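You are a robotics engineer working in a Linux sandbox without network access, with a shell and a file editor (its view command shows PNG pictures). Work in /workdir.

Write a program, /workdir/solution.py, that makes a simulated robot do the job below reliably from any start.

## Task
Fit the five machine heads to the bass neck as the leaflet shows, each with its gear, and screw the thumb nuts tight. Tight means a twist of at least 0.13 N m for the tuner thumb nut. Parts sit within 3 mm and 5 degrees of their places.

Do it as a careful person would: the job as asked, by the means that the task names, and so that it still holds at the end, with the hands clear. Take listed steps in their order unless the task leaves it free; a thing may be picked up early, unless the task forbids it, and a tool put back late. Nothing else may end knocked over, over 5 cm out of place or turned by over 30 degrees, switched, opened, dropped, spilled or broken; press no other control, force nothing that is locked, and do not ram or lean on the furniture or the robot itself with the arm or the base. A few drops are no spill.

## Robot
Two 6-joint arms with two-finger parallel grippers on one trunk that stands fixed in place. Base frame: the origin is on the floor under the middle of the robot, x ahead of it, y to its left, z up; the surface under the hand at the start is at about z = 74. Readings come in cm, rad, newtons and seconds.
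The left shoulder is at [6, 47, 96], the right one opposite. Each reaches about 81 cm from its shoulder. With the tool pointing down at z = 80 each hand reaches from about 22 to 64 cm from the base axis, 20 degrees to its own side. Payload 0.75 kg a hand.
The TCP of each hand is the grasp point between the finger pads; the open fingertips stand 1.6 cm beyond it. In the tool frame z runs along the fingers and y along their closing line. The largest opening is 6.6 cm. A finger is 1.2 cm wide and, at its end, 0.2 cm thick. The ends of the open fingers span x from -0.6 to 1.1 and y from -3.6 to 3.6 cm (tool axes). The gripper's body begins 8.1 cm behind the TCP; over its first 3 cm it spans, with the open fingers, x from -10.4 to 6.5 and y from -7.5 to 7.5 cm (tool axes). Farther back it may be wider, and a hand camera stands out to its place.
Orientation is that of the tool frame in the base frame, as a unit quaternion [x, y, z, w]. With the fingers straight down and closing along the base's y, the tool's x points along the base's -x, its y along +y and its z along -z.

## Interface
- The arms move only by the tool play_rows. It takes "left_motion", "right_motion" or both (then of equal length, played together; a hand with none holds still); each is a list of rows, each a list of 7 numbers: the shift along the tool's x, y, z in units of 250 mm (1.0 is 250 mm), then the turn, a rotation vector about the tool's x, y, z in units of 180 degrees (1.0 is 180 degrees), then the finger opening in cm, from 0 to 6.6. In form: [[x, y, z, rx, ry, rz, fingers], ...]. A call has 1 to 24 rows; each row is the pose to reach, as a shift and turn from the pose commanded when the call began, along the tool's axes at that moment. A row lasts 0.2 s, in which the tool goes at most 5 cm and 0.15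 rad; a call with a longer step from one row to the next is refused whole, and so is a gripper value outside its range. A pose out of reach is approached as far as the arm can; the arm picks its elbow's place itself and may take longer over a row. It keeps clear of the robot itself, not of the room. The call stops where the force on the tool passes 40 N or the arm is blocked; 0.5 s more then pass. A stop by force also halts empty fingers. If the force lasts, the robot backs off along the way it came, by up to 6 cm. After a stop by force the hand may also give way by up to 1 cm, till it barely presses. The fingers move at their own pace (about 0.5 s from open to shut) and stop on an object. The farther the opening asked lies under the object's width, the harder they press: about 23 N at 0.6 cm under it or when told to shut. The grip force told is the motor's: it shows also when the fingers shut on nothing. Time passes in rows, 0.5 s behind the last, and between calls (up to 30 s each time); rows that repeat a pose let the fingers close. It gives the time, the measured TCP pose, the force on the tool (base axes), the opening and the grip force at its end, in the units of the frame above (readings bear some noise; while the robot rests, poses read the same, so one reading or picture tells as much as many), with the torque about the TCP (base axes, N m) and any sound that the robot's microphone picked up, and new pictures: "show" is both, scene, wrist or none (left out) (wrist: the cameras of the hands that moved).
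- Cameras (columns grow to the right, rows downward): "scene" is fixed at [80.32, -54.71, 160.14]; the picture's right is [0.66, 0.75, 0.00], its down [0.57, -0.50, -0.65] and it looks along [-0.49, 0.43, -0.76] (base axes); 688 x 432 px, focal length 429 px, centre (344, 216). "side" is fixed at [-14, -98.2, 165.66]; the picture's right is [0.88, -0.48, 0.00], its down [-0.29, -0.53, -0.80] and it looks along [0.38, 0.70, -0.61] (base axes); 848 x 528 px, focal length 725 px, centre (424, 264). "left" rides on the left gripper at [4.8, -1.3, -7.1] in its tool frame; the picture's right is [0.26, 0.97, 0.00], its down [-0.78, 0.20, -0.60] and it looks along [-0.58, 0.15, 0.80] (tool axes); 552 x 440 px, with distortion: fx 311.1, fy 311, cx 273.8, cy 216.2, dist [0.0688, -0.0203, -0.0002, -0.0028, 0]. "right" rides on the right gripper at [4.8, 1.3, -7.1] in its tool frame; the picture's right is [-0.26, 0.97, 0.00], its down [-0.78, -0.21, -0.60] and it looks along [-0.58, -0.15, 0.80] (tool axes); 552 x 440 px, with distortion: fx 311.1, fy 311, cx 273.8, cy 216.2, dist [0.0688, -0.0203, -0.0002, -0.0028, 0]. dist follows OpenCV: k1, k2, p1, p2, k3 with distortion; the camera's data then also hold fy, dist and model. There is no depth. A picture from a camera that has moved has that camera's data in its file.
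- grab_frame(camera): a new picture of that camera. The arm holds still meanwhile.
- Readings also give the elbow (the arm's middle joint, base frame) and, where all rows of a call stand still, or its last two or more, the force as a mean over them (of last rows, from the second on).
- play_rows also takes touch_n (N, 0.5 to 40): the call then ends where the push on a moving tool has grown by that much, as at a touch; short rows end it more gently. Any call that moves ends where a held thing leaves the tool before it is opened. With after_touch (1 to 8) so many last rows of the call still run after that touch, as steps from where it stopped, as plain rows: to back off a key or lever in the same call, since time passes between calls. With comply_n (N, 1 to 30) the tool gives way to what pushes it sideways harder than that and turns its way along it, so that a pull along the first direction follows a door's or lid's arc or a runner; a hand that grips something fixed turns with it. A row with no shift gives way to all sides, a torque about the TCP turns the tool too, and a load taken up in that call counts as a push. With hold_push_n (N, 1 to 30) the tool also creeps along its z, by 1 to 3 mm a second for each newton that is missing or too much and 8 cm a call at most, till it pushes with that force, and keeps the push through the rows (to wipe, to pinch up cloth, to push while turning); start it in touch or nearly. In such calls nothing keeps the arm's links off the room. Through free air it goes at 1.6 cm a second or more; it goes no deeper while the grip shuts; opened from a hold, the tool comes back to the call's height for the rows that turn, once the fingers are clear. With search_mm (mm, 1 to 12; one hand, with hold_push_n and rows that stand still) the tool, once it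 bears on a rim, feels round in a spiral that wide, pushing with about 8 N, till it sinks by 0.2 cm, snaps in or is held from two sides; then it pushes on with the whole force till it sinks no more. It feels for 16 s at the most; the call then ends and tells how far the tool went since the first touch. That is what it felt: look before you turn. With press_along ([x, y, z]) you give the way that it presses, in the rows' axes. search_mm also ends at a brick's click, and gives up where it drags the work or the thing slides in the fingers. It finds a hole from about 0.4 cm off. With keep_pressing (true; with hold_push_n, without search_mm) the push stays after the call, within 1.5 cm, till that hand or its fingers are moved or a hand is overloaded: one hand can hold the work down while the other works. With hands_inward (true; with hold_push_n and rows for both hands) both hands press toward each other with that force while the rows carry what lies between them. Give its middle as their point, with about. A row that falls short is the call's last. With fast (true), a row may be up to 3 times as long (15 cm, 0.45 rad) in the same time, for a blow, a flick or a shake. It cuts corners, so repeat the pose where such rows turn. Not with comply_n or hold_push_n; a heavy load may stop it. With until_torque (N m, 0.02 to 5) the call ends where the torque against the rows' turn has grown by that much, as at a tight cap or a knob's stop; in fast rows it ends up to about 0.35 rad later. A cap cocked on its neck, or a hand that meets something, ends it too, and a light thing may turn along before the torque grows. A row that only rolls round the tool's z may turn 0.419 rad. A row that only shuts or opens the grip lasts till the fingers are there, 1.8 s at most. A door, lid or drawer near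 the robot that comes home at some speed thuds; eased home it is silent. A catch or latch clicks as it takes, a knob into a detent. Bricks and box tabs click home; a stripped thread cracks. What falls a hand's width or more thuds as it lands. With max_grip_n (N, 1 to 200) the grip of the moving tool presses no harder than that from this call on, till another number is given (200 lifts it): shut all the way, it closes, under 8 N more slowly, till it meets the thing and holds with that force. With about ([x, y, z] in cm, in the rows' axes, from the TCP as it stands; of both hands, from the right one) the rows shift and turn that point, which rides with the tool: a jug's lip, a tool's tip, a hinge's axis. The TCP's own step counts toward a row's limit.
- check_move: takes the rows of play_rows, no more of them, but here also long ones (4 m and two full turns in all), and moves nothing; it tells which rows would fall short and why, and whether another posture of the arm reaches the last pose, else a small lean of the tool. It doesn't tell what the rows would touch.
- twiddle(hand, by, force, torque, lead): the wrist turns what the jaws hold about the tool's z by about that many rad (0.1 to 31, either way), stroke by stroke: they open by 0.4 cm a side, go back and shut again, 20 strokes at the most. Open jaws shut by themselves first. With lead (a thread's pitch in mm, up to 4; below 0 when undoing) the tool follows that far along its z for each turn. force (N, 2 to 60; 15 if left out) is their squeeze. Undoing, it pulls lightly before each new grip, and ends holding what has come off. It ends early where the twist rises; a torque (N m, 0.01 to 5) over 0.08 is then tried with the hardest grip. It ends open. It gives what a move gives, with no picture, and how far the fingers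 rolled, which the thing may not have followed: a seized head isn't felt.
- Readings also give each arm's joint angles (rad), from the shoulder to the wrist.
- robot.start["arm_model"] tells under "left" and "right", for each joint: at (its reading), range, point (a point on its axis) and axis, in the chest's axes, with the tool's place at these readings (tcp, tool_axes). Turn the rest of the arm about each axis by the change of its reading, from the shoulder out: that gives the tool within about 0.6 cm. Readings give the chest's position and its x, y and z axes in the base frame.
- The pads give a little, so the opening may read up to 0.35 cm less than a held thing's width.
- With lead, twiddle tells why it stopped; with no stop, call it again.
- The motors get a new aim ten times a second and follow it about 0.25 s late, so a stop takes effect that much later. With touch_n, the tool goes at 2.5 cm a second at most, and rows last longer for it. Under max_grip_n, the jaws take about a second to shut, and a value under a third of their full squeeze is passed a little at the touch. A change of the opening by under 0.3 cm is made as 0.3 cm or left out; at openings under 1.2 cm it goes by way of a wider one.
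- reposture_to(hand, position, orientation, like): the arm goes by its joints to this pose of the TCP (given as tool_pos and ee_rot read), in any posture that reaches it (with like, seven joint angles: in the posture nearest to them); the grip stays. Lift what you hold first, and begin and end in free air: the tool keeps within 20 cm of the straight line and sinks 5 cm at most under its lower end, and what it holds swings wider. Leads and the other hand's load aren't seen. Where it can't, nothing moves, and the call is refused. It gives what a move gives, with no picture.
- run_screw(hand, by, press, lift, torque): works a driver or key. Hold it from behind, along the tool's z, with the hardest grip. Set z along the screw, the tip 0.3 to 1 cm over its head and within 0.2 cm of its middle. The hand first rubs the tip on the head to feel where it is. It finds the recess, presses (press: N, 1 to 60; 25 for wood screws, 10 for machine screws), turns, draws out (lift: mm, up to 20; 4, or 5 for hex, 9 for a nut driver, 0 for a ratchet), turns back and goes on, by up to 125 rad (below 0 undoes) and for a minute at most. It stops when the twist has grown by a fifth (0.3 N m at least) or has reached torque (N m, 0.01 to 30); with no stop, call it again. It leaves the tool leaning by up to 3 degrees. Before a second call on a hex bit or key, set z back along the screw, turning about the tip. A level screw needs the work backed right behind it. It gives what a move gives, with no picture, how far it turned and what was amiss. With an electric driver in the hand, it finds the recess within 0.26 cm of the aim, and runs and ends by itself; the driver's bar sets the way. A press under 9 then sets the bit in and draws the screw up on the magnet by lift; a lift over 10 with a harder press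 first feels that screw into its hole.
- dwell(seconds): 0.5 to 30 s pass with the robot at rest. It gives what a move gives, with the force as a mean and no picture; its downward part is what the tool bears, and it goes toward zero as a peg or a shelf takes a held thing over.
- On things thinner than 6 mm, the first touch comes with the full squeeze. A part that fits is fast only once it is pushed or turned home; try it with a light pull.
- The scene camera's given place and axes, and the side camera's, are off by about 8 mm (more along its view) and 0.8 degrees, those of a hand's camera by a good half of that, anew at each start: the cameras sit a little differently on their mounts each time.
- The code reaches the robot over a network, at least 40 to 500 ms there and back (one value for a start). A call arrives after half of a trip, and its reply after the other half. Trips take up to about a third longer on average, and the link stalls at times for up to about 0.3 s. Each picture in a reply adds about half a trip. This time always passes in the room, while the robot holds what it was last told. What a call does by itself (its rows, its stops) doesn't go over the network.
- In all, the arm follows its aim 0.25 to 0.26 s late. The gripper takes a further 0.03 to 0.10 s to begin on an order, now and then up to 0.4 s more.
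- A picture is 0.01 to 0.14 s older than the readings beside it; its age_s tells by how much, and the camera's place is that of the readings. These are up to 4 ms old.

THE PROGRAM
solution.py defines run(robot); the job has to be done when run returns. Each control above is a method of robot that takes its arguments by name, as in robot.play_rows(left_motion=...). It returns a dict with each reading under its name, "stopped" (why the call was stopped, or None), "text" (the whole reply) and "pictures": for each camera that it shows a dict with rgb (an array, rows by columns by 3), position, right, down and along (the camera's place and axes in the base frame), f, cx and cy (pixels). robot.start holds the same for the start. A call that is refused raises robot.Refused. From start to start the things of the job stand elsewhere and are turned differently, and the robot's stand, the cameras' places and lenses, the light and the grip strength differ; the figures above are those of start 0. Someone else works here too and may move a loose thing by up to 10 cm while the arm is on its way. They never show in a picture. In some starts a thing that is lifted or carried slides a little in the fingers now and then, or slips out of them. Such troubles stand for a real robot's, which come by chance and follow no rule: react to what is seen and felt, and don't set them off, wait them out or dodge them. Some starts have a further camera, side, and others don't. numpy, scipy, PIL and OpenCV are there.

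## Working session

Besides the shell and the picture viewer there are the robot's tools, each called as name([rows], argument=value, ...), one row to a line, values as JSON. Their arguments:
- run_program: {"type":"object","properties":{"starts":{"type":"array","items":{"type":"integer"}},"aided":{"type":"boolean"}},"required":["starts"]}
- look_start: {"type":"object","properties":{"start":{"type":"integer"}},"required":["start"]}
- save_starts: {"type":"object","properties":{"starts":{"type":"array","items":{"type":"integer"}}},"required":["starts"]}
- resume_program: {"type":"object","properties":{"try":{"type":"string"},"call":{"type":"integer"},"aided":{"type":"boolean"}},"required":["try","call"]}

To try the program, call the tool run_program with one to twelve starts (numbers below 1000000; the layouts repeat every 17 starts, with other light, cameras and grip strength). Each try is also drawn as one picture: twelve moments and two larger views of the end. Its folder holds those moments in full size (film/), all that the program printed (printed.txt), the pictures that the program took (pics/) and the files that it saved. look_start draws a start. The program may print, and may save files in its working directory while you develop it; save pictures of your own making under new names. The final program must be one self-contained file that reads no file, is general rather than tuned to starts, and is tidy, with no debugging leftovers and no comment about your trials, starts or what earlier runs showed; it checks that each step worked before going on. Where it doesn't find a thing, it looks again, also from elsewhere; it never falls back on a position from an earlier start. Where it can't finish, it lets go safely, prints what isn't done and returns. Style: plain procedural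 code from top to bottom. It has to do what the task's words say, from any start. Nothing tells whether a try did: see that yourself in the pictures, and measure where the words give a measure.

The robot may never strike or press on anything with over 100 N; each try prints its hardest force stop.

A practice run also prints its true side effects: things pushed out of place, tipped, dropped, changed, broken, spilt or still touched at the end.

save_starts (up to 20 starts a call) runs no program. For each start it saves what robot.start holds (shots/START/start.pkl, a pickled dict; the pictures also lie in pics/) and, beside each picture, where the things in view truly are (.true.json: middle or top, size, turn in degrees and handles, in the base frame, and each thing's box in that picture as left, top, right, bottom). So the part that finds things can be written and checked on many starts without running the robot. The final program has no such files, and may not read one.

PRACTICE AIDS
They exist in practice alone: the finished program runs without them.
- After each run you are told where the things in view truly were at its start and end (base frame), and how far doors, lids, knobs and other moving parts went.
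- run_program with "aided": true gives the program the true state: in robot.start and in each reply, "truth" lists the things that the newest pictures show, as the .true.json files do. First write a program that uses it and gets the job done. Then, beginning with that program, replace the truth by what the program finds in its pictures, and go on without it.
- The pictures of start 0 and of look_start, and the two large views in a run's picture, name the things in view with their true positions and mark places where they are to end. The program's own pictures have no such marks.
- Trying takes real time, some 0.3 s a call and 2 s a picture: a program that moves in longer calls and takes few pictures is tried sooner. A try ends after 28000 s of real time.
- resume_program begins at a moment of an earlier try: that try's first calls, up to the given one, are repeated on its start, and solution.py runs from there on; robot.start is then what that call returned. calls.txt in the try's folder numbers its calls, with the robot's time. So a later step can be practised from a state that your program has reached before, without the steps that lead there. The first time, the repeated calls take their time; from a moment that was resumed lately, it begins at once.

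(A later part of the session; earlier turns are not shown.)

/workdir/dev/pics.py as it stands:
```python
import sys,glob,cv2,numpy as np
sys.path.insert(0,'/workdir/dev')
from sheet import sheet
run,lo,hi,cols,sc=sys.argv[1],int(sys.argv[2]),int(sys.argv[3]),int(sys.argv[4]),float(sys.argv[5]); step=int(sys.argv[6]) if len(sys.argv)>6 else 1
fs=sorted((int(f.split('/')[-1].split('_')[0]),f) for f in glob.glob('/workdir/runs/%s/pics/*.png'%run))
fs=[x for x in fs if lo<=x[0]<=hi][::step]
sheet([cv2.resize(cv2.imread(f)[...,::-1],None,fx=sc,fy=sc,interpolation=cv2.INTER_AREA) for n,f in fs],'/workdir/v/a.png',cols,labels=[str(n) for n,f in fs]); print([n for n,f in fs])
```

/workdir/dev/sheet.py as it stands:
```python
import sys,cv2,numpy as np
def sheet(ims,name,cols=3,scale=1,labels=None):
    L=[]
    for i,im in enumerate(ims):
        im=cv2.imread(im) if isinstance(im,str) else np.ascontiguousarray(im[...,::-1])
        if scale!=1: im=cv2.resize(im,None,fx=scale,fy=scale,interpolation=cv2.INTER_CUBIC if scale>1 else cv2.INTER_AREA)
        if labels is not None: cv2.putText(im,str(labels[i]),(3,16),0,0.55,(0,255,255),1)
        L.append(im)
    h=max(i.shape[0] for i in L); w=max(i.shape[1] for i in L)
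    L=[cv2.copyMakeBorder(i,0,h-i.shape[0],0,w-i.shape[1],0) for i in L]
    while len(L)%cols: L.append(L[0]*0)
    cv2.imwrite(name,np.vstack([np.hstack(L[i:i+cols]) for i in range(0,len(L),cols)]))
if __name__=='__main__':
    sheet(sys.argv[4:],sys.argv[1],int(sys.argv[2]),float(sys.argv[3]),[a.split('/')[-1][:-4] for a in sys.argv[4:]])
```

View /workdir/v/a.png

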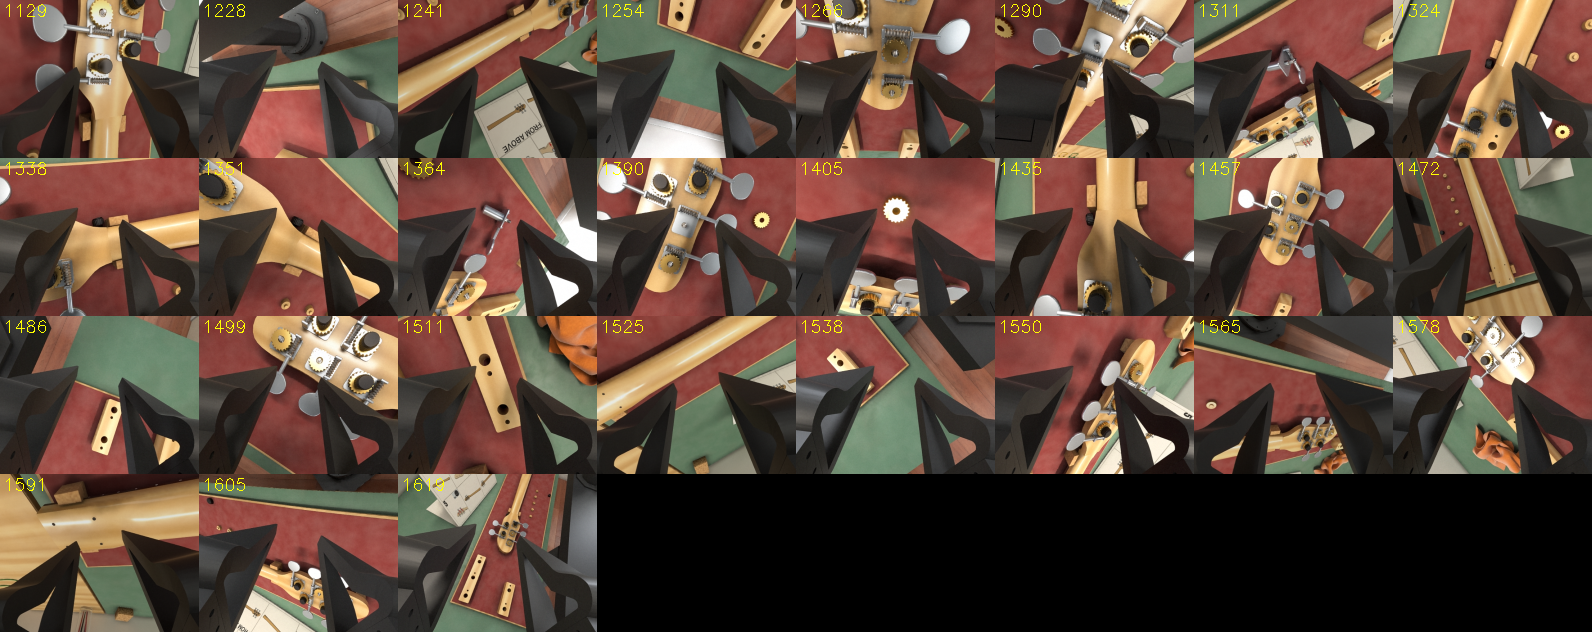

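```bash
cd /workdir && python3 dev/pics.py 059_start302 1405 1470 6 0.48 1 && cp v/a.png v/b.png && python3 dev/pics.py 059_start302 60 330 8 0.36 3
```

```text
[1405, 1412, 1414, 1416, 1431, 1433, 1435, 1437, 1439, 1441, 1443, 1452, 1457, 1460, 1462, 1466, 1468, 1470]
[62, 73, 80, 88, 95, 103, 113, 124, 143, 150, 163, 175, 186, 203, 211, 221, 235, 242, 258, 266, 278, 298, 305, 311, 323]
```

View /workdir/v/b.png

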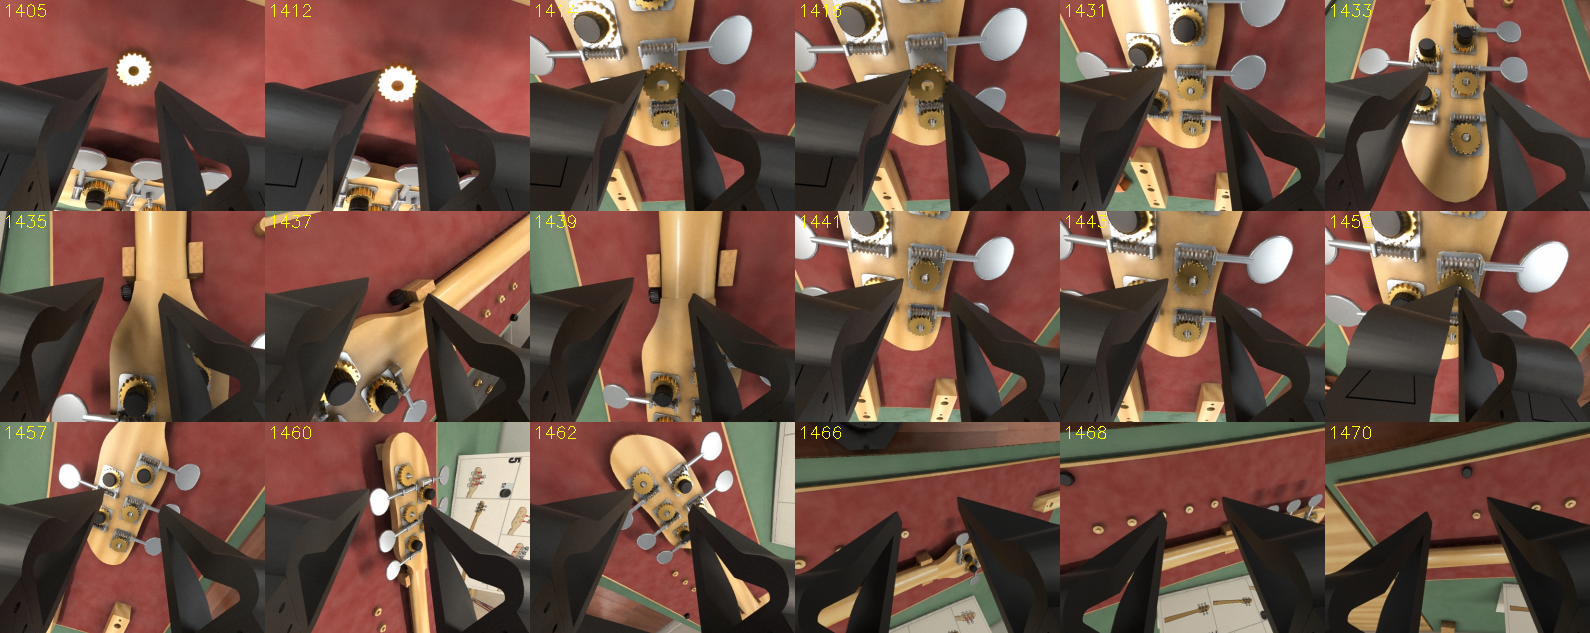

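View /workdir/v/a.png

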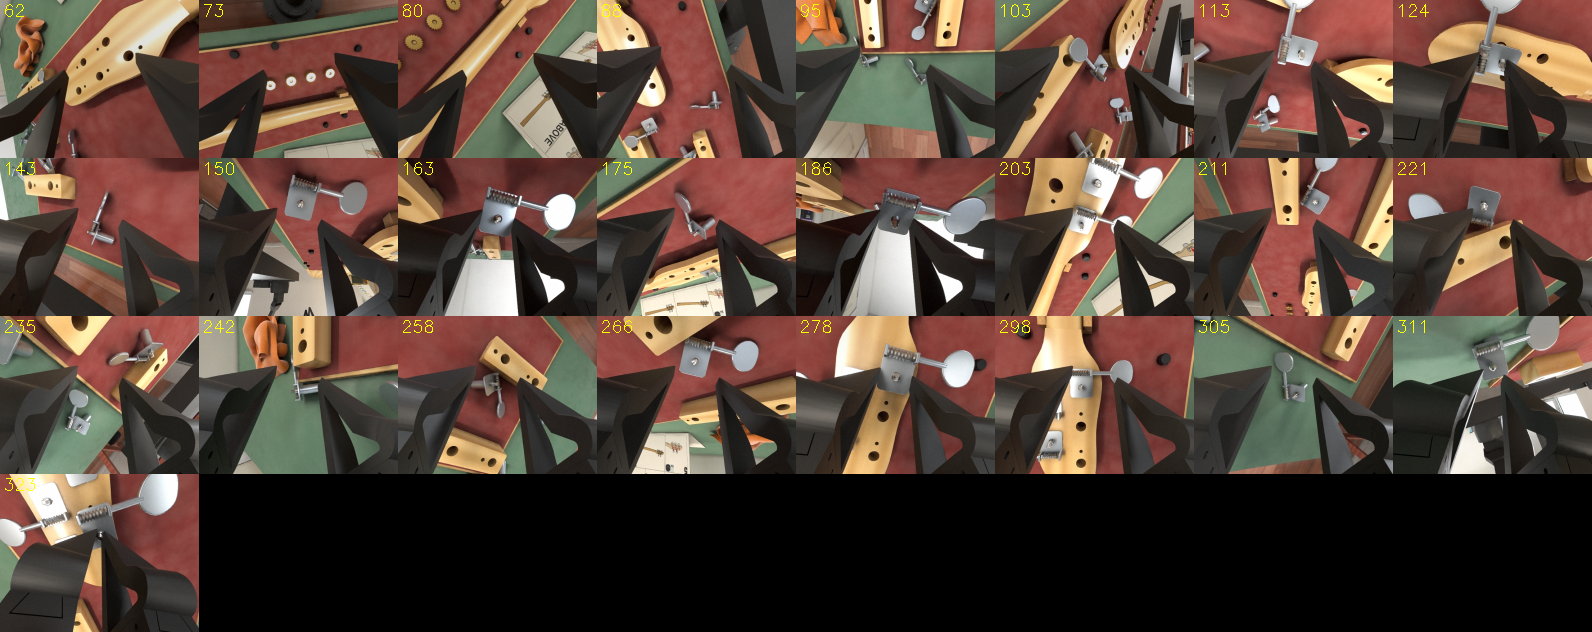

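```bash
cd /workdir && python3 dev/pics.py 059_start302 560 1240 9 0.32 2
```

```text
[563, 571, 575, 592, 596, 600, 608, 617, 622, 627, 636, 649, 657, 661, 666, 677, 681, 689, 694, 700, 704, 708, 712, 718, 722, 727, 731, 735, 740, 744, 758, 767, 785, 874, 881, 885, 889, 896, 900, 904, 910, 914, 918, 928, 938, 943, 955, 959, 981, 989, 1077, 1083, 1090, 1099, 1104, 1129, 1136, 1224, 1228, 1233, 1237]
```

View /workdir/v/a.png

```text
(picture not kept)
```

```bash
cd /workdir && cat src/60_grasps.py; cat src/35_room.py
```

```text
# ---------------------------------------------------------------- grasps, and the way from one to the next

TIP = np.array([0.39, 0.0, 1.62])   # the middle of the fingertips' edge
LEANS = np.radians([-62, -58, -54, -50, -46, -41, -35, -28, -20, -10, 0, 10, 20, 28, 35, 41, 46, 50, 54, 58, 62])


def pinches(name, frame, depth, bearings, leans, width, spare, cost):
    """Grasps about the frame's z: the fingers close across it and their lowest corner lies depth below its origin."""
    grasps = []
    for bearing in np.radians(bearings):
        for lean in leans:
            R, edge = DOWN @ rot_y(lean), 0.51 * np.sign(lean)
            corner = np.array([edge * np.cos(2 * lean), 0, -depth])
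            T = frame @ pose(rot_z(bearing)) @ pose(R, corner - R @ (TIP - [edge, 0, 0]))
            grasps.append(SimpleNamespace(name=name, T=T, width=width, opening=width + 2 * spare,
                                          cost=cost + 0.3 * lean ** 2))
    return grasps


def fits_round(shape, grasp):
    """Whether the fingers pass the rest of the part as they close."""
    dense = np.linspace(1.62, -6, 40)
    fingers = np.vstack([finger(side, opening, dense) for side in (-1, 1)
                         for opening in np.linspace(grasp.width + 0.3, grasp.opening + 0.2, 3)])
    fingers = np.vstack([fingers, (fingers[:-2] + fingers[2:]) / 2])
    return distance(shape.solids, apply(grasp.T, fingers)).min() > 0.11


def head_grasps():
    round_ = np.arange(0, 360, 7.5)
    grasps = pinches("stud and worm", pose(p=[0, 1.0, 0.7]), 0.38, (0, 180), LEANS, 2.69, 0.55, 0.0)
    grasps += pinches("stud", pose(p=[0, 0, 0.7]), 0.38, round_, LEANS, 0.68, 0.6, 0.9)
    for leans, cost in (LEANS[LEANS >= 0], 0.1), (LEANS[LEANS < 0], 0.9):
        grasps += pinches("plate", pose(p=[0, 0, 0.09]), 0.4, (90, 270), leans, 3.08, 0.55, cost)
    grasps += pinches("paddle", pose(p=PADDLE), 0.5, range(0, 360, 30), LEANS[4:-4:2], 3.3, 0.55, 0.8)
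    for a in np.radians(range(0, 360, 30)):
        across = pose(rot_z(a) @ rot_y(np.pi / 2), [0, 0, -1.9])
        grasps += pinches("post", across, 0.5, (0, 180), LEANS[4:-4:2], 1.38, 0.6, 0.6)
    grasps += pinches("post", pose(rot_x(np.pi), [0, 0, -1.9]), 0.5, range(0, 360, 30), LEANS[7:-7:3], 1.38, 0.6, 0.6)
    return [grasp for grasp in grasps if fits_round(HEAD, grasp)]


def nut_grasps():
    """The first kind serves to screw a nut on; the others get it out of a corner or turn it up."""
    middle = pose(p=NUT.middle)
    grasps = pinches("rim", middle, 0.35, [0], np.r_[LEANS, np.radians([-52, -48])], 1.75, 0.575, 0.0)
    grasps += pinches("top", middle, -0.05, [0], LEANS[3:-3], 1.75, 0.35, 0.7)
    for tilt in (-0.22, 0.22):
        grasps += pinches("top", middle @ pose(rot_x(tilt)), 0.05, [0], LEANS[3:-3], 1.75, 0.35, 0.9)
    grasps += pinches("foot", middle @ pose(rot_x(np.pi)), 0.35, [0], LEANS[::2], 1.75, 0.575, 0.0)
    for along, cost in (0, 0.2), (-0.3, 0.9), (0.3, 0.9):
        across = middle @ pose(rot_y(np.pi / 2), along * UP)
        grasps += pinches("side", across, 0.3, (0, 180), LEANS[6:-6], 1.75, 0.35, cost)
    return grasps + pinches("ends", middle @ pose(rot_y(np.pi / 2)), 0.3, (90, 270), LEANS[6:-6], 1.1, 0.45, 0.2)


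def tilted(up):
    """The turns, at all bearings, that make this direction of a part point up."""
    return [rot_z(a) @ Rotation.align_vectors([UP], [up])[0].as_matrix() for a in np.radians(range(0, 360, 20))]


SPINS = np.array([pose(rot_z(a)) for a in np.radians(range(0, 360, 10))])
HEAD.grasps, HEAD.spins = head_grasps(), SPINS[:1]
GEAR.grasps, GEAR.spins = pinches("rim", pose(p=[0, 0, 0.35]), 0.25, [0], LEANS, 2.65, 0.5, 0.0), SPINS
NUT.grasps, NUT.spins = nut_grasps(), SPINS
# How each part is laid down for another grasp, the best way first; and detours, from which it may topple into that.
HEAD.rests = tilted([0.1, -0.844, 0.527])
HEAD.detours = tilted([0.2, -0.98, 0]) + tilted([-0.45, -0.3, 0.84]) + tilted([0, -0.14, -0.99])
GEAR.rests, GEAR.detours = [np.eye(3)], []
NUT.rests, NUT.detours = [np.eye(3)] * 3 + [rot_z(a) @ rot_y(np.pi / 2) for a in np.radians(range(0, 360, 45))], []
# How far each part needs room to rise, and how far it is lifted before it can be drawn back along the fingers.
HEAD.rise, GEAR.rise, NUT.rise = 4.0, 1.8, 1.6
HEAD.lift, GEAR.lift, NUT.lift = 4.0, 1.8, 0.4
# Fingers that stand closer than this don't hold the part, whichever way it has turned.
HEAD.thinnest, GEAR.thinnest, NUT.thinnest = 0.25, 0.55, 0.9
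# How far a part may be from where it was seen (board's axes), and how far it may slide in the fingers (tool's axes).
HEAD.shift, HEAD.slide = [0.3, 0.3, 0.05, 0.02, 0.02, 0.03], [0.2, 0.06, 0.2, 0.15, 0.15, 0.15]
GEAR.shift = NUT.shift = [0.3, 0.3, 0.01, 0.002, 0.002, 0.002]
GEAR.slide = NUT.slide = [0.1, 0.02, 0.1, 0.005, 0.05, 0.005]


def backed(T, by):
    """Tool poses drawn back along the fingers."""
    return T @ pose(p=[0, 0, -by])


def grasp_costs(hand, grasps, places, solids, rise):
    """How awkward each grasp is on a part at each of these places, with room to rise; infinite if it can't be done."""
    T = (places[:, None] @ np.array([grasp.T for grasp in grasps])).reshape(-1, 4, 4)
    openings, costs = np.tile([grasp.opening for grasp in grasps], len(places)), np.full(len(T), np.inf)
    for opening in np.unique(openings):
        k = np.flatnonzero((openings == opening) & (T[:, 2, 2] < -0.4))
        points = np.vstack([gripper_points(opening), BETWEEN_FINGERS])
        if len(k):
            reach = np.min([slack(joints_for(hand, P)) for P in (T[k], backed(T[k], 3), shifted(T[k], rise * UP))], 0)
            k, reach = k[reach > 0.01], reach[reach > 0.01]
            free = room(T[k], points, solids, 0.1) > 0.05
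            k, reach = k[free], reach[free]
            beside = np.minimum(*(room(P, points, solids, 0.45) for P in (shifted(T[k], 0.4 * UP), backed(T[k], 3))))
            tight = 2.5 * (0.45 - beside) + 12 * np.maximum(0.3 - reach, 0) ** 2 + 0.4 * (1 + T[k, 2, 2])
            costs[k] = np.where(beside > 0.05, tight, np.inf)
    return costs.reshape(len(places), -1) + [grasp.cost for grasp in grasps]


def cost_table(choices, places, spins, solids, rise):
    """The costs by place, by spin about the part's axis, and by choice of hand and grasp."""
    spun = (places[:, None] @ spins).reshape(-1, 4, 4)
    table = np.zeros((len(spun), len(choices)))
    for hand in SIDE:
        own = [k for k, choice in enumerate(choices) if choice[0] == hand]
        if own and len(places):
            table[:, own] = grasp_costs(hand, [choices[k][1] for k in own], spun, solids, rise)
    return table.reshape(len(places), len(spins), len(choices))


def easiest(shape, choices, places, solids, rise):
    """For each place and each choice of hand and grasp: the least cost, and the part's pose spun to suit it."""
    table = cost_table(choices, places, shape.spins, solids, rise)
    return table.min(1), places[:, None] @ shape.spins[table.argmin(1)]


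def eased(solids, give):
    """The obstacles made this much smaller, but for the height of the bench and the mat."""
    return shrunk(solids[:len(BENCH)], [give, give, 0]) + shrunk(solids[len(BENCH):], give)


GIVES = (0, 0.2, 0.4)   # by how much the margins are given up, step by step, where nothing else is possible
NOTCH = np.radians(5)
STROKES = {3: 1.5, 4: 0.8, 5: 0.55, 6: 0.4, 9: 0.0}   # half a stroke's length in notches, and what its shortness costs


def strokes(choices, place, solids):
    """For each choice of hand and grasp, the best stroke about a stud: its cost, the nut's pose midway, its half."""
    spins = np.array([pose(rot_z(a)) for a in np.arange(72) * NOTCH])
    rims = [k for k, (_, grasp) in enumerate(choices) if grasp.name == "rim"]
    table = np.full((len(spins), len(choices)), np.inf)
    for give in GIVES:
        table[:, rims] = cost_table([choices[k] for k in rims], place[None], spins, eased(solids, give), NUT.rise)[0]
        costs = np.vstack([np.max([np.roll(table, k, 0) for k in range(-half, half + 1)], 0) + extra
                           for half, extra in STROKES.items()])
        if np.isfinite(costs).any():
            break
    kind, spin = np.divmod(costs.argmin(0), len(spins))
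    return costs.min(0), place @ spins[spin], np.array(list(STROKES))[kind] * NOTCH


def all_choices(shape):
    return [(hand, grasp) for hand in SIDE for grasp in shape.grasps]


def resting_places(part, rests):
    """Poses, turned as these rests are, in which the part lies free on the mat between the two arms."""
    shape, solids, places = part.shape, obstacles(part)[len(BENCH):], []
    xs, ys, spare = ((-12, -9), range(4, 29, 6), 1.2) if shape is HEAD else ((-13.5, -10.5), range(-8, 23, 6), 2.5)
    for spot in corners(xs, ys, [0]):
        for R in rests:
            low = (np.vstack(shape.pieces) @ R[2]).min()
            places.append(pose(R, (spot - R @ shape.middle) * [1, 1, 0] + (MAT_TOP - low) * UP))
    places = np.array(places)
    points = skin(shape.solids, 1.0) @ np.swapaxes(places[:, :3, :3], 1, 2) + places[:, None, :3, 3]
    places = places[(distance(solids, points).min(1) > spare) & (points[..., 0].min(1) > -16.5)]
    return job.random.permutation(places)[:60 if shape is HEAD else 16]


def failures(choices, poses):
    """For each choice of hand and grasp on a part at its pose: how often that hand has failed in much the same pose."""
    return np.array([sum((gap(failed, T @ grasp.T) < np.array([2, 0.35])).all()
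                         for other, failed in job.failed if other == hand) for (hand, grasp), T in zip(choices, poses)])


def pick_costs(part, choices, solids):
    """What it costs to take the part where it lies. Grasps that failed there cost more, and tight ones come last."""
    for give in GIVES:
        (costs,), (poses,) = easiest(part.shape, choices, part.T[None], eased(solids, give), part.shape.rise)
        if np.isfinite(costs).any():
            break
    return costs + 0.7 * failures(choices, poses) + 3 * give, poses


def with_rests(part, choices, table, poses, rests):
    """The likelier choices, with their costs and poses at the start, at the goal and at places on the mat."""
    count = 110 if part.shape is HEAD else 30
    usable = [np.argsort(row + job.random.uniform(0, 1.5, len(row)))[:min(np.isfinite(row).sum(), count)]
              for row in table]
    chosen = np.unique(np.concatenate([*usable, [table.sum(0).argmin()]]))
    choices = [choices[k] for k in chosen]
    more = easiest(part.shape, choices, shifted(resting_places(part, rests), 0.1 * UP), obstacles(part), 3)
    return choices, np.vstack([table[:, chosen], more[0]]), np.vstack([poses[:, chosen], shifted(more[1], -0.1 * UP)])


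def best_move(shape, choices, table, poses):
    """The first move of the cheapest chain to the goal, or else the one that leaves the part lying best."""
    to_go = np.r_[np.inf, 0, 40 - 10 * poses[2:, 0, 2, :3] @ shape.rests[0][2]]
    for _ in range(3):
        onward = (table + to_go[:, None]).min(0)
        to_go[2:] = np.minimum(to_go[2:], 0.6 + (table[2:] + onward).min(1))
    total = table[0] + table + to_go[:, None]
    place, k = np.unravel_index(total.argmin(), total.shape)
    return SimpleNamespace(hand=choices[k][0], grasp=choices[k][1], start=poses[0, k], end=poses[place, k],
                           last=place == 1, cost=total[place, k])


def plan(part, goal):
    """The next move of a part toward its goal: straight there, or to a place on the mat that serves better.

    With no goal, any place on the mat will do. Gives the hand, the grasp, the part's pose before and after as the
    grasp has them, and whether that is the goal.
    """
    shape, solids, choices = part.shape, obstacles(part), all_choices(part.shape)
    first = pick_costs(part, choices, solids)
    if goal is None:
        last = np.full(len(choices), np.inf), first[1]
    elif shape is NUT:
        last = strokes(choices, goal, solids)
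    else:
        costs, ends = easiest(shape, choices, np.array([goal, shifted(goal, 0.4 * UP)]), solids, shape.rise)
        higher = np.isinf(costs[0]) & [grasp.name == "plate" for _, grasp in choices]
        last = np.where(higher, costs[1], costs[0]), np.where(higher[:, None, None], ends[1], ends[0])
    last = last[0] + 0.4 * failures(choices, last[1]), last[1]
    ends = choices, np.array([first[0], last[0]]), np.array([first[1], last[1]])
    step = best_move(shape, *ends)
    if np.isinf(step.cost) or step.cost > last[0].min() + 1.2:
        step = best_move(shape, *with_rests(part, *ends, shape.rests))
    if np.isinf(step.cost):
        step = best_move(shape, *with_rests(part, *ends, shape.detours + tilted(part.T[2, :3])))
    if np.isinf(step.cost):
        raise Trouble("no hand can get hold of the %s" % shape.name)
    return step


# ---------------------------------------------------------------- keeping clear

def box(low, high):
    low, high = np.array(low, float), np.array(high, float)
    return SimpleNamespace(T=pose(p=(low + high) / 2), half=(high - low) / 2, round=False)


def rod(start, end, radius):
    start, end = np.array(start, float), np.array(end, float)
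    R = Rotation.align_vectors([end - start], [UP])[0].as_matrix()
    half = np.array([radius, radius, norm(end - start) / 2])
    return SimpleNamespace(T=pose(R, (start + end) / 2), half=half, round=True)


def plank(start, end, width, low, high):
    """A level box on the left of the line from start to end."""
    along = end - start
    frame = pose(rot_z(np.arctan2(along[1], along[0])), [*start, 0])
    return placed(frame, [box([0, 0, low], [norm(along), width, high])])[0]


def placed(T, solids):
    return [SimpleNamespace(T=T @ s.T, half=s.half, round=s.round) for s in solids]


def shrunk(solids, by):
    return [SimpleNamespace(T=s.T, half=np.maximum(s.half - by, np.minimum(s.half, 0.2)), round=s.round)
            for s in solids]


def distance(solids, points, enough=6.0):
    """How far each point is from the nearest solid, up to enough; below zero inside one."""
    flat = np.ascontiguousarray(points.reshape(-1, 3).T, np.float32)
    least = np.full(flat.shape[1], enough, np.float32)
    lowest, highest = flat.min(1, initial=1e6), flat.max(1, initial=-1e6)
    for s in solids:
        R, middle, half = (v.astype(np.float32) for v in (s.T[:3, :3], s.T[:3, 3], s.half))
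        reach = abs(R) @ half + np.float32(enough)
        low, high = middle - reach, middle + reach
        if (low < highest).all() and (high > lowest).all():
            near = np.flatnonzero(((flat > low[:, None]) & (flat < high[:, None])).all(0))
            x, y, z = abs(R.T @ (flat[:, near] - middle[:, None]))
            x, y = (np.hypot(x, y) - half[0], -enough) if s.round else (x - half[0], y - half[1])
            z = z - half[2]
            outside = np.sqrt(np.maximum(x, 0) ** 2 + np.maximum(y, 0) ** 2 + np.maximum(z, 0) ** 2)
            least[near] = np.minimum(least[near], outside + np.minimum(np.maximum(np.maximum(x, y), z), 0))
    return least.reshape(points.shape[:-1])


TABLE_TOP, MAT_TOP, RACK_TOP, NECK_TOP = 74.0, 75.3, 78.7, 79.2
PEGS = [np.array([-6.2, -3.5 - 5.6 * k, 76.1]) for k in range(5)]
BENCH = [box([-20.5, -200, 50], [200, 200, TABLE_TOP]), box([-17, -53, 60], [17, 53, MAT_TOP])]
HEADSTOCK_EDGE = np.array([(6.3, 3), (8.3, 7.3), (8.5, 17), (7.5, 22.5), (4.6, 26.2),
                           (1.5, 26.2), (-0.2, 23.5), (-0.3, 16), (-1, 8.3), (1.6, 3)])
NECK = [rod([3.95 + side * heel, -53, z], [3.95 + side * top, 4, z], radius)
        for side in (-1, 1) for heel, top, z, radius in [(2.65, 1.35, 77.8, 0.9), (1.3, 0.5, 78.15, 1.1)]]
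NECK += [box([0.3, -1.5, 75], [7.6, 1.5, 78.1]), box([-1.3, -50.6, 75], [9.2, -47.2, 78.2])]   # the two rests
NECK += [box([1.6, 3, 77.6], [6.3, 23.6, NECK_TOP])]
NECK += [plank(start, end, 2.6, 77.6, NECK_TOP) for start, end in zip(HEADSTOCK_EDGE, HEADSTOCK_EDGE[1:])]
RACKS = [box([-6.1, 38.6, 75], [-1.9, 51.3, RACK_TOP]), box([9.9, 31.4, 75], [14.1, 51.3, RACK_TOP])]
LEAFLET, CLOTH = box([18, -25, 74], [45, 25, 100]), box([19, 25, 74], [45, 70, 80])
WOOD = BENCH[1:] + NECK + RACKS
GROUND = BENCH + NECK + RACKS + [rod(peg - UP, peg + 0.3 * UP, 0.6) for peg in PEGS]
FURNITURE = GROUND + [LEAFLET, CLOTH]
STAND = [box([-30, -70, 0], [16, 70, 89.3]), rod([0, 0, 89], [0, 0, 180], 7)] + [   # the robot's own, in the base frame
    rod(shoulder(hand) - 8 * UP, shoulder(hand) + 4 * UP, 9) for hand in SIDE]
CLUTTER = box([-22, -60, 74], [18, 70, 81.8])   # all that may lie on the bench
WAYS_OUT = [(0, 0), (3, 0), (6, 0), (6, 4), (10, 0), (10, 6), (15, 4), (15, 12), (5, 15), (22, 12)]   # up, and back

# A finger in the tool's frame, from its tip back: z, least x, greatest x, thickness.
FINGER = np.array([[1.62, -0.12, 0.9, 0.17], [0, -0.8, 1.35, 0.68], [-2, -1.55, 1.95, 1.45],
                   [-4, -2.3, 2.55, 2.1], [-5.4, -2.7, 3.3, 2.25], [-6.3, -2.5, 3.1, 2.25]])
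LEVELS = np.array([1.62, 1.1, 0.5, -0.2, -1, -2, -3, -4, -5.4, -6.3])
# The fingers' rail, the camera, the motor's housing and the wrist.
BODY = [box([-3.5, -7.6, -9.5], [2.7, 7.6, -7.3]), box([2.7, -2.5, -9], [6.7, 2.5, -6.6]),
        box([-11, -2.5, -13.7], [-3.5, 2.5, -9.3]), box([-4, -4, -22], [4, 4, -9.5])]


def corners(xs, ys, zs):
    return np.array([[x, y, z] for x in xs for y in ys for z in zs], float)


def skin(solids, spacing):
    """Points on the surface of these solids."""
    points = []
    for s in solids:
        grid = corners(*[np.linspace(-1, 1, int(2 * half / spacing) + 2) for half in s.half])
        grid = grid[abs(grid).max(1) == 1]
        if s.round:
            grid[:, :2] *= (abs(grid[:, :2]).max(1) / (norm(grid[:, :2], axis=1) + 1e-9))[:, None]
        points.append(apply(s.T, grid * s.half))
    return np.vstack(points)


BODY_POINTS = np.vstack([skin(BODY[:3], 2.3), skin(BODY[3:], 6)])


def finger(side, opening, levels=LEVELS):
    rows = np.stack([np.interp(-levels, -FINGER[:, 0], column) for column in FINGER.T], 1)
    return np.array([[low + (high - low) * x, side * (opening / 2 + y * thick), z]
                     for z, low, high, thick in rows for x in (0, 0.5, 1) for y in (0, 1)])


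BETWEEN_FINGERS = finger(1, 0, np.arange(-1.5, -6.4, -0.8))[::2]


def gripper_points(opening):
    return np.vstack([finger(-1, opening), finger(1, opening), BODY_POINTS])


def hand_points(hand, opening):
    """Points on the gripper and on what it holds."""
    arm = job.arm[hand]
    held = [apply(arm.hold, skin(arm.part.shape.solids, 1.0))] if arm.part else []
    return np.vstack([gripper_points(opening)] + held)


def gripper_solids(opening):
    rings = [finger(side, opening).reshape(len(LEVELS), -1, 3) for side in (-1, 1)]
    return BODY + [box(f[k:k + 2].min((0, 1)), f[k:k + 2].max((0, 1))) for f in rings for k in range(len(LEVELS) - 1)]


def arm_solids(hand):
    arm = job.arm[hand]
    start, _, elbow, wrist = links(hand, arm.q + arm.calibration[:6])[1][:4] - arm.calibration[12:15] + [0, 0, 1e-6]
    held = placed(arm.hold, arm.part.shape.solids) if arm.part else []
    return [rod(start, elbow, 4.5), rod(elbow, wrist, 4.5)] + placed(tool(hand), gripper_solids(arm.width) + held)


def solids_of(parts):
    return [solid for part in parts for solid in placed(part.T, part.shape.solids)]


def part_solids(but=None):
    """The parts that no hand holds."""
    return solids_of([p for p in job.parts if p is not but and all(p is not arm.part for arm in job.arm.values())])


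def obstacles(but=None):
    board = np.mean([arm.calibration[12:15] for arm in job.arm.values()], 0)
    return FURNITURE + placed(pose(p=-board), STAND) + part_solids(but)


def room(poses, points, solids, enough=3.0):
    """For each tool pose, how much room these points of the tool have, up to enough; those farther back need more."""
    places = points @ np.swapaxes(poses[:, :3, :3], 1, 2) + poses[:, None, :3, 3]
    return (distance(solids, places, enough + 1.2) - 0.08 * np.clip(1.62 - points[:, 2], 0, 15)).min(1, initial=enough)


def joint_way(a, b):
    n = int(abs(b - a).max() / 0.05) + 1
    return a + (b - a) * (np.arange(1, n + 1) / n)[:, None]


def thinned(hand, path):
    """As few of these joint readings as the longest row allows."""
    kept, poses, last, q = [], [forward(hand, q) for q in path], job.arm[hand].read, job.arm[hand].q
    for k, T in enumerate(poses[:-1]):
        if max(*gap(last, poses[k + 1]) / np.array([4.2, 0.125]), *abs(path[k + 1] - q) / 0.25) > 1:
            kept.append(path[k])
            last, q = T, path[k]
    return kept + [path[-1]]


def way_out(hand, q, rise, back):
    """Joint readings from q upward, and then back toward the shoulder."""
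    T = true_pose(hand, q)
    home = unit((shoulder(hand) - forward(hand, q)[:3, 3]) * [1, 1, 0])
    shares = np.linspace(0, 1, int(rise + back) + 1)[1:, None]
    offsets = rise * np.sqrt(shares) * UP + back * shares ** 2 * home
    return np.vstack([q] + [joints_for(hand, shifted(T, by)) for by in offsets])


def raised(q, angle):
    """Joint readings from q on, with the shoulder alone lifting the arm."""
    return q - np.arange(0, angle, 0.015)[:, None] * [0, 1, 0, 0, 0, 0]


def workable(path):
    return slack(path).min() >= min(slack(path[0]) - 0.01, 0) and abs(np.diff(path, axis=0)).max(initial=0) < 0.6


def travel(hand, goal, opening=None):
    """Go to the goal, over whatever lies between."""
    arm = job.arm[hand]
    points, near = hand_points(hand, max(arm.width, opening or 0)), obstacles() + arm_solids(OTHER[hand])
    need = min(1.0, *room(np.array([tool(hand), goal]), points, near) - 0.15)
    clutter = [CLUTTER] if gap(tool(hand), goal)[0] > 8 else []

    def free(path, solids, least):
        return room(np.array([true_pose(hand, q) for q in path]), points, solids).min() > least

    outs = []
    for q in (arm.q, joints_for(hand, goal)):
        ways = [way_out(hand, q, rise, back) for rise, back in WAYS_OUT] + [raised(q, angle) for angle in (0.2, 0.35)]
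        outs.append([way for way in ways if workable(way) and free(way[-1:], clutter, 0.5)])
    for first, last in sorted(((a, b) for a in outs[0] for b in outs[1]), key=lambda pair: len(pair[0]) + len(pair[1])):
        across = joint_way(first[-1], last[-1])
        path = np.vstack([first[1:], across, last[-2::-1]])
        if free(across[::2], clutter, 0.5) and free(path, near, need):
            return follow(hand, thinned(hand, path), opening)
    raise Trouble("no free way for the %s hand" % hand)


def withdraw(hand):
    """Get the hand out of a tight spot by the short way that leaves it the most room; after a stop, by another."""
    arm, tried = job.arm[hand], []
    for _ in range(3):
        T, points, near = tool(hand), hand_points(hand, arm.width), obstacles() + arm_solids(OTHER[hand])
        home = unit((shoulder(hand) - arm.read[:3, 3]) * [1, 1, 0])
        ways = [joints_for(hand, np.array([shifted(T, by * unit(direction)) for by in np.arange(0, 5, 0.6)]))
                for direction in (UP, -T[:3, 2], UP - T[:3, 2], UP + home)] + [raised(arm.q, 0.1)]
        merits = [room(np.array([true_pose(hand, q) for q in way]), points, near, 1.0).mean()
                  if workable(way) and k not in tried else -np.inf for k, way in enumerate(ways)]
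        tried.append(int(np.argmax(merits)))
        try:
            return follow(hand, ways[tried[-1]][1:])
        except Trouble as trouble:
            print("While drawing back:", trouble)
    raise Trouble("the %s hand is stuck" % hand)


def park(hand):
    s = SIDE[hand]
    goal = true_pose(hand, inverse(hand, pose(rot_z(s * 0.3) @ DOWN, [27, -s * 42, 100])))
    if gap(tool(hand), goal)[0] > 3:
        travel(hand, goal)
```

```bash
cd /workdir; ls dev exp; cat exp/full.py; cat dev/build.py | head -60; ls runs/058_start233 | head -40; cat src/20_arm.py
```

```text
dev:
Hs.pkl
arm.py
ba.pkl
ba.py
ba2.py
base0.py
build.py
cal13.pkl
feas.py
final.py
fit0.py
headfit.pkl
init.py
kin0.py
kin1.py
lib.py
lint.py
mk_hang.py
mk_hang2.py
mock.py
par.sh
pics.py
plot.py
rect.py
sheet.py
show.py
sub.py
sum.sh
t1.py
t2.py
t3.py
t_12.py
t_12b.py
t_12c.py
t_colours.py
t_dim.py
t_dim2.py
t_firm.py
t_fr.py
t_fr2.py
t_fr3.py
t_fr4.py
t_g18.py
t_glare.py
t_hang.py
t_hold.py
t_ins.py
t_inspect.py
t_like.py
t_mock.py
t_nutfeat.py
t_nutfeat2.py
t_nutfeat3.py
t_peak.py
t_pegs.py
t_poses.py
t_rehold.py
t_same.py
t_seat.py
t_survey.py
t_under.py
t_under2.py
t_under3.py
t_under4.py
t_way.py
t_way2.py
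t_way3.py
t_zone.py
tools.py
vis0.py

exp:
e1.py
e10.py
e11.py
e12.py
e13.py
e14.py
e15.py
e16.py
e17.py
e18.py
e19.py
e2.py
e20.py
e21.py
e22.py
e23.py
e24.py
e25.py
e26.py
e27.py
e3.py
e4.py
e5.py
e6.py
e7.py
e8.py
e9.py
full.py
heads.py
_run = run
@guarded
def run(robot):
    _run(Counted(robot))
    print('END', job.robot.n, job.reply['clock'], 'cpu', _time.process_time())
import sys,glob
parts=[open(f).read() for f in sorted(glob.glob('/workdir/src/*.py'))]
txt=''.join(parts)
if len(sys.argv)>1:
    if 'def begin(' not in txt: txt+=open('/workdir/dev/init.py').read()
    txt+='\n'+open('/workdir/dev/tools.py').read()
    for f in sys.argv[1:]: txt+='\n'+open(f).read()
open('/workdir/solution.py','w').write(txt.rstrip()+'\n')
compile(txt,'solution.py','exec')
calls.txt
cp_black0_0.pkl
cp_black0_1.pkl
cp_black0_2.pkl
cp_black1_0.pkl
cp_black1_1.pkl
cp_black1_2.pkl
cp_black2_0.pkl
cp_black2_1.pkl
cp_black3_0.pkl
cp_black3_1.pkl
cp_black4_0.pkl
cp_black4_1.pkl
cp_brass0_0.pkl
cp_brass1_0.pkl
cp_brass2_0.pkl
cp_brass3_0.pkl
cp_brass4_0.pkl
cp_metal0_0.pkl
cp_metal0_1.pkl
cp_metal1_0.pkl
cp_metal1_1.pkl
cp_metal2_0.pkl
cp_metal3_0.pkl
cp_metal3_1.pkl
cp_metal4_0.pkl
cp_over.pkl
film
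film.png
log.pkl
out.txt
pics
printed.txt
solution.py
# ---------------------------------------------------------------- the arms

SIDE = {"left": -1, "right": 1}
OTHER = {"left": "right", "right": "left"}
UPPER_ARM, FOREARM, HAND, ELBOW_OFFSET = 30.59, 30.0, 19.975, 0.1974
LOWEST = np.array([-2.95, -1.7, 0.42, -2.95, 0.16, -2.98])
HIGHEST = np.array([2.95, 1.2, 2.98, 2.95, 2.14, 2.98])
FRICTION = np.array([4.3, 14.0, 5.5, 2.0, 1.5, 4.5]) / 1000   # rad by which a joint trails its aim
WIDE = 6.6


def shoulder(hand):
    return np.array([6.0, -47.0 * SIDE[hand], 96.0])


def links(hand, q):
    """Axis and place of each joint, and the tool's pose, in the base frame."""
    s, start = SIDE[hand], shoulder(hand)
    A = rot_z(s * q[0])
    elbow = start + A @ rot_y(q[1] + ELBOW_OFFSET)[:, 2] * UPPER_ARM
    B = A @ rot_y(q[1] + q[2])
    wrist = elbow + B[:, 2] * FOREARM
    C = B @ rot_z(s * q[3])
    R = C @ rot_y(q[4]) @ rot_z(s * q[5])
    axes = np.array([s * UP, A[:, 1], A[:, 1], s * B[:, 2], C[:, 1], s * R[:, 2]])
    return axes, np.array([start, start, elbow, wrist, wrist, wrist]), pose(R, wrist + R[:, 2] * HAND)


def forward(hand, q):
    return links(hand, q)[2]


def jacobian(hand, q):
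    axes, places, T = links(hand, q)
    return np.vstack([np.cross(axes, T[:3, 3] - places).T, axes.T])


def inverse(hand, T):
    """Joint angles for one or many tool poses in the base frame; a stretched arm if too far."""
    s = SIDE[hand]
    w = T[..., :3, 3] - T[..., :3, 2] * HAND - shoulder(hand)
    d = norm(w, axis=-1)
    bearing, slope = np.arctan2(w[..., 1], w[..., 0]), np.arccos(w[..., 2] / d)
    a = np.arccos(np.clip((UPPER_ARM ** 2 + d * d - FOREARM ** 2) / (2 * UPPER_ARM * d), -1, 1))
    b = np.arccos(np.clip((FOREARM ** 2 + d * d - UPPER_ARM ** 2) / (2 * FOREARM * d), -1, 1))
    forearm = Rotation.from_euler("ZY", np.stack([bearing, slope + b], -1)).as_matrix()
    M = np.swapaxes(forearm, -1, -2) @ T[..., :3, :3]
    return np.stack([s * bearing, slope - a - ELBOW_OFFSET, a + b + ELBOW_OFFSET,
                     s * np.arctan2(M[..., 1, 2], M[..., 0, 2]), np.arccos(np.clip(M[..., 2, 2], -1, 1)),
                     s * np.arctan2(M[..., 2, 1], -M[..., 2, 0])], -1)


def slack(q):
    """How far the joint nearest to the end of its useful range is from it."""
    return (np.minimum(q - LOWEST, HIGHEST - q) * [1, 1.5, 0.6, 1, 1, 1]).min(-1)


def true_pose(hand, q, calibration=None):
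    """Where the tool truly is on the board when its joints read q."""
    c = job.arm[hand].calibration if calibration is None else calibration
    return shifted(forward(hand, q + c[:6]), -c[12:15])


def joints_for(hand, T):
    """The joint readings that truly put the tool at T."""
    c = job.arm[hand].calibration
    return inverse(hand, shifted(T, c[12:15])) - c[:6]


def tool(hand):
    return true_pose(hand, job.arm[hand].q)


def note(reply):
    job.reply = reply
    for hand, arm in job.arm.items():
        arm.read = pose(Rotation.from_quat(reply[hand + "_ee_rot"]).as_matrix(), reply[hand + "_tool_pos"])
        arm.joints = np.delete(reply[hand + "_joint angles"], 2)
        arm.q, arm.width = reading(hand, arm.read), reply[hand + "_width"]
        arm.moment = np.array(reply[hand + "_moment"])
        arm.force = np.array(reply[hand + "_contact_force"])  # DEV


def reading(hand, T):
    """The joint angles of a pose that the arm has just read, with its wrist bent as it is."""
    q = inverse(hand, T)
    if job.arm[hand].joints[4] < 0:
        q[3:] = wrap(q[3] + np.pi), -q[4], wrap(q[5] + np.pi)
    return q


def play(hand, aims, openings=None, **options):
    """Send tool aims (base frame) as rows. Gives the reason if the robot stopped."""
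    arm = job.arm[hand]
    openings = np.broadcast_to(arm.opening if openings is None else openings, len(aims))
    show, done = options.pop("show", None), 0
    while done < len(aims):
        rows = []
        for aim, opening in zip(aims[done:done + 24], openings[done:]):
            D = inv(arm.aim) @ aim
            if norm(turn_of(D)) > 2.6:
                break
            rows.append([round(float(v), 8) for v in (*D[:3, 3] / 25, *turn_of(D) / np.pi, opening)])
        done += len(rows)
        if show and done == len(aims):
            options["show"] = show
        try:
            note(job.robot.play_rows(**{hand + "_motion": rows}, **options))
        except job.robot.Refused as refusal:
            raise Trouble("a move of the %s hand was refused: %s" % (hand, refusal))
        arm.aim, arm.opening = aims[done - 1], float(openings[done - 1])
        if job.reply["stopped"] or "out of reach" in job.reply["text"]:
            arm.aim, arm.bias = arm.read, np.zeros(6)
            return job.reply["stopped"] or "out of reach"
    return None


def friction(q):
    """The shoulder's friction grows with the arm's outreach."""
    outreach = UPPER_ARM * np.sin(q[1] + ELBOW_OFFSET) + FOREARM * np.sin(q[1] + q[2])
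    return FRICTION * [1, np.clip(outreach / 50, 0.3, 1.2), 1, 1, 1, 1]


def aims_for(hand, path):
    """Aims that lead through these joint readings, each joint ahead by its friction and its usual miss."""
    arm = job.arm[hand]
    last, aims = arm.q.copy(), []
    for q in path:
        moves = abs(q - last) > 0.0003
        arm.way[moves], last[moves] = np.sign(q - last)[moves], q[moves]
        aim, before = forward(hand, q + arm.bias + arm.way * friction(q)), aims[-1] if aims else arm.aim
        steps = int(max(gap(before, aim) / np.array([4.8, 0.145]))) + 1
        aims += [blend(before, aim, (k + 1) / steps) for k in range(steps)]
    return aims


def follow(hand, path, opening=None, learn=0.6):
    """Set the fingers, go through joint readings and learn from the miss at the end."""
    arm, aims = job.arm[hand], aims_for(hand, path)
    q0 = arm.q  # DEV
    waits = 0 if opening in (None, arm.opening) else 2
    stopped = play(hand, [arm.aim] * waits + aims + aims[-1:], opening)
    LOG.append(dict(tag='follow', hand=hand, n=job.robot.n, q0=q0, path=np.array(path), aims=inverse(hand, np.array(aims)), q=arm.q, way=arm.way.copy(), bias=arm.bias.copy(), stopped=stopped, held=bool(arm.part), force=arm.force))  # DEV
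    if stopped:
        raise Trouble("the %s hand was stopped: %s" % (hand, stopped))
    J = jacobian(hand, arm.q) * np.repeat([1, 10], 3)[:, None]
    miss = np.linalg.solve(J.T @ J + np.eye(6), J.T @ J @ wrap(path[-1] - arm.q))
    arm.bias = np.clip(arm.bias + learn * miss, -0.04, 0.04)


def move(hand, goal, step=1.0, learn=0.6):
    """Move the tool straight to the goal."""
    start, q = tool(hand), job.arm[hand].q
    n = int(max(*gap(start, goal) / np.array([step, 0.05 * step]), *abs(joints_for(hand, goal) - q) / 0.08)) + 1
    path = joints_for(hand, np.array([blend(start, goal, (k + 1) / n) for k in range(n)]))
    if abs(np.diff(np.vstack([q, path]), axis=0)).max() > 0.6 or slack(path).min() < min(slack(q) - 0.02, -0.08):
        raise Trouble("the %s arm can't go straight there" % hand)
    follow(hand, path, learn=learn)


def settle(hand, goal, near):
    """Move the tool to the goal, and again while it stays farther off than near."""
    for _ in range(4):
        move(hand, goal, 0.3)
        if gap(tool(hand), goal)[0] < near:
            return


def set_fingers(hand, opening, **options):
    play(hand, [job.arm[hand].aim] * 2, opening, **options)
    return job.arm[hand].width
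```

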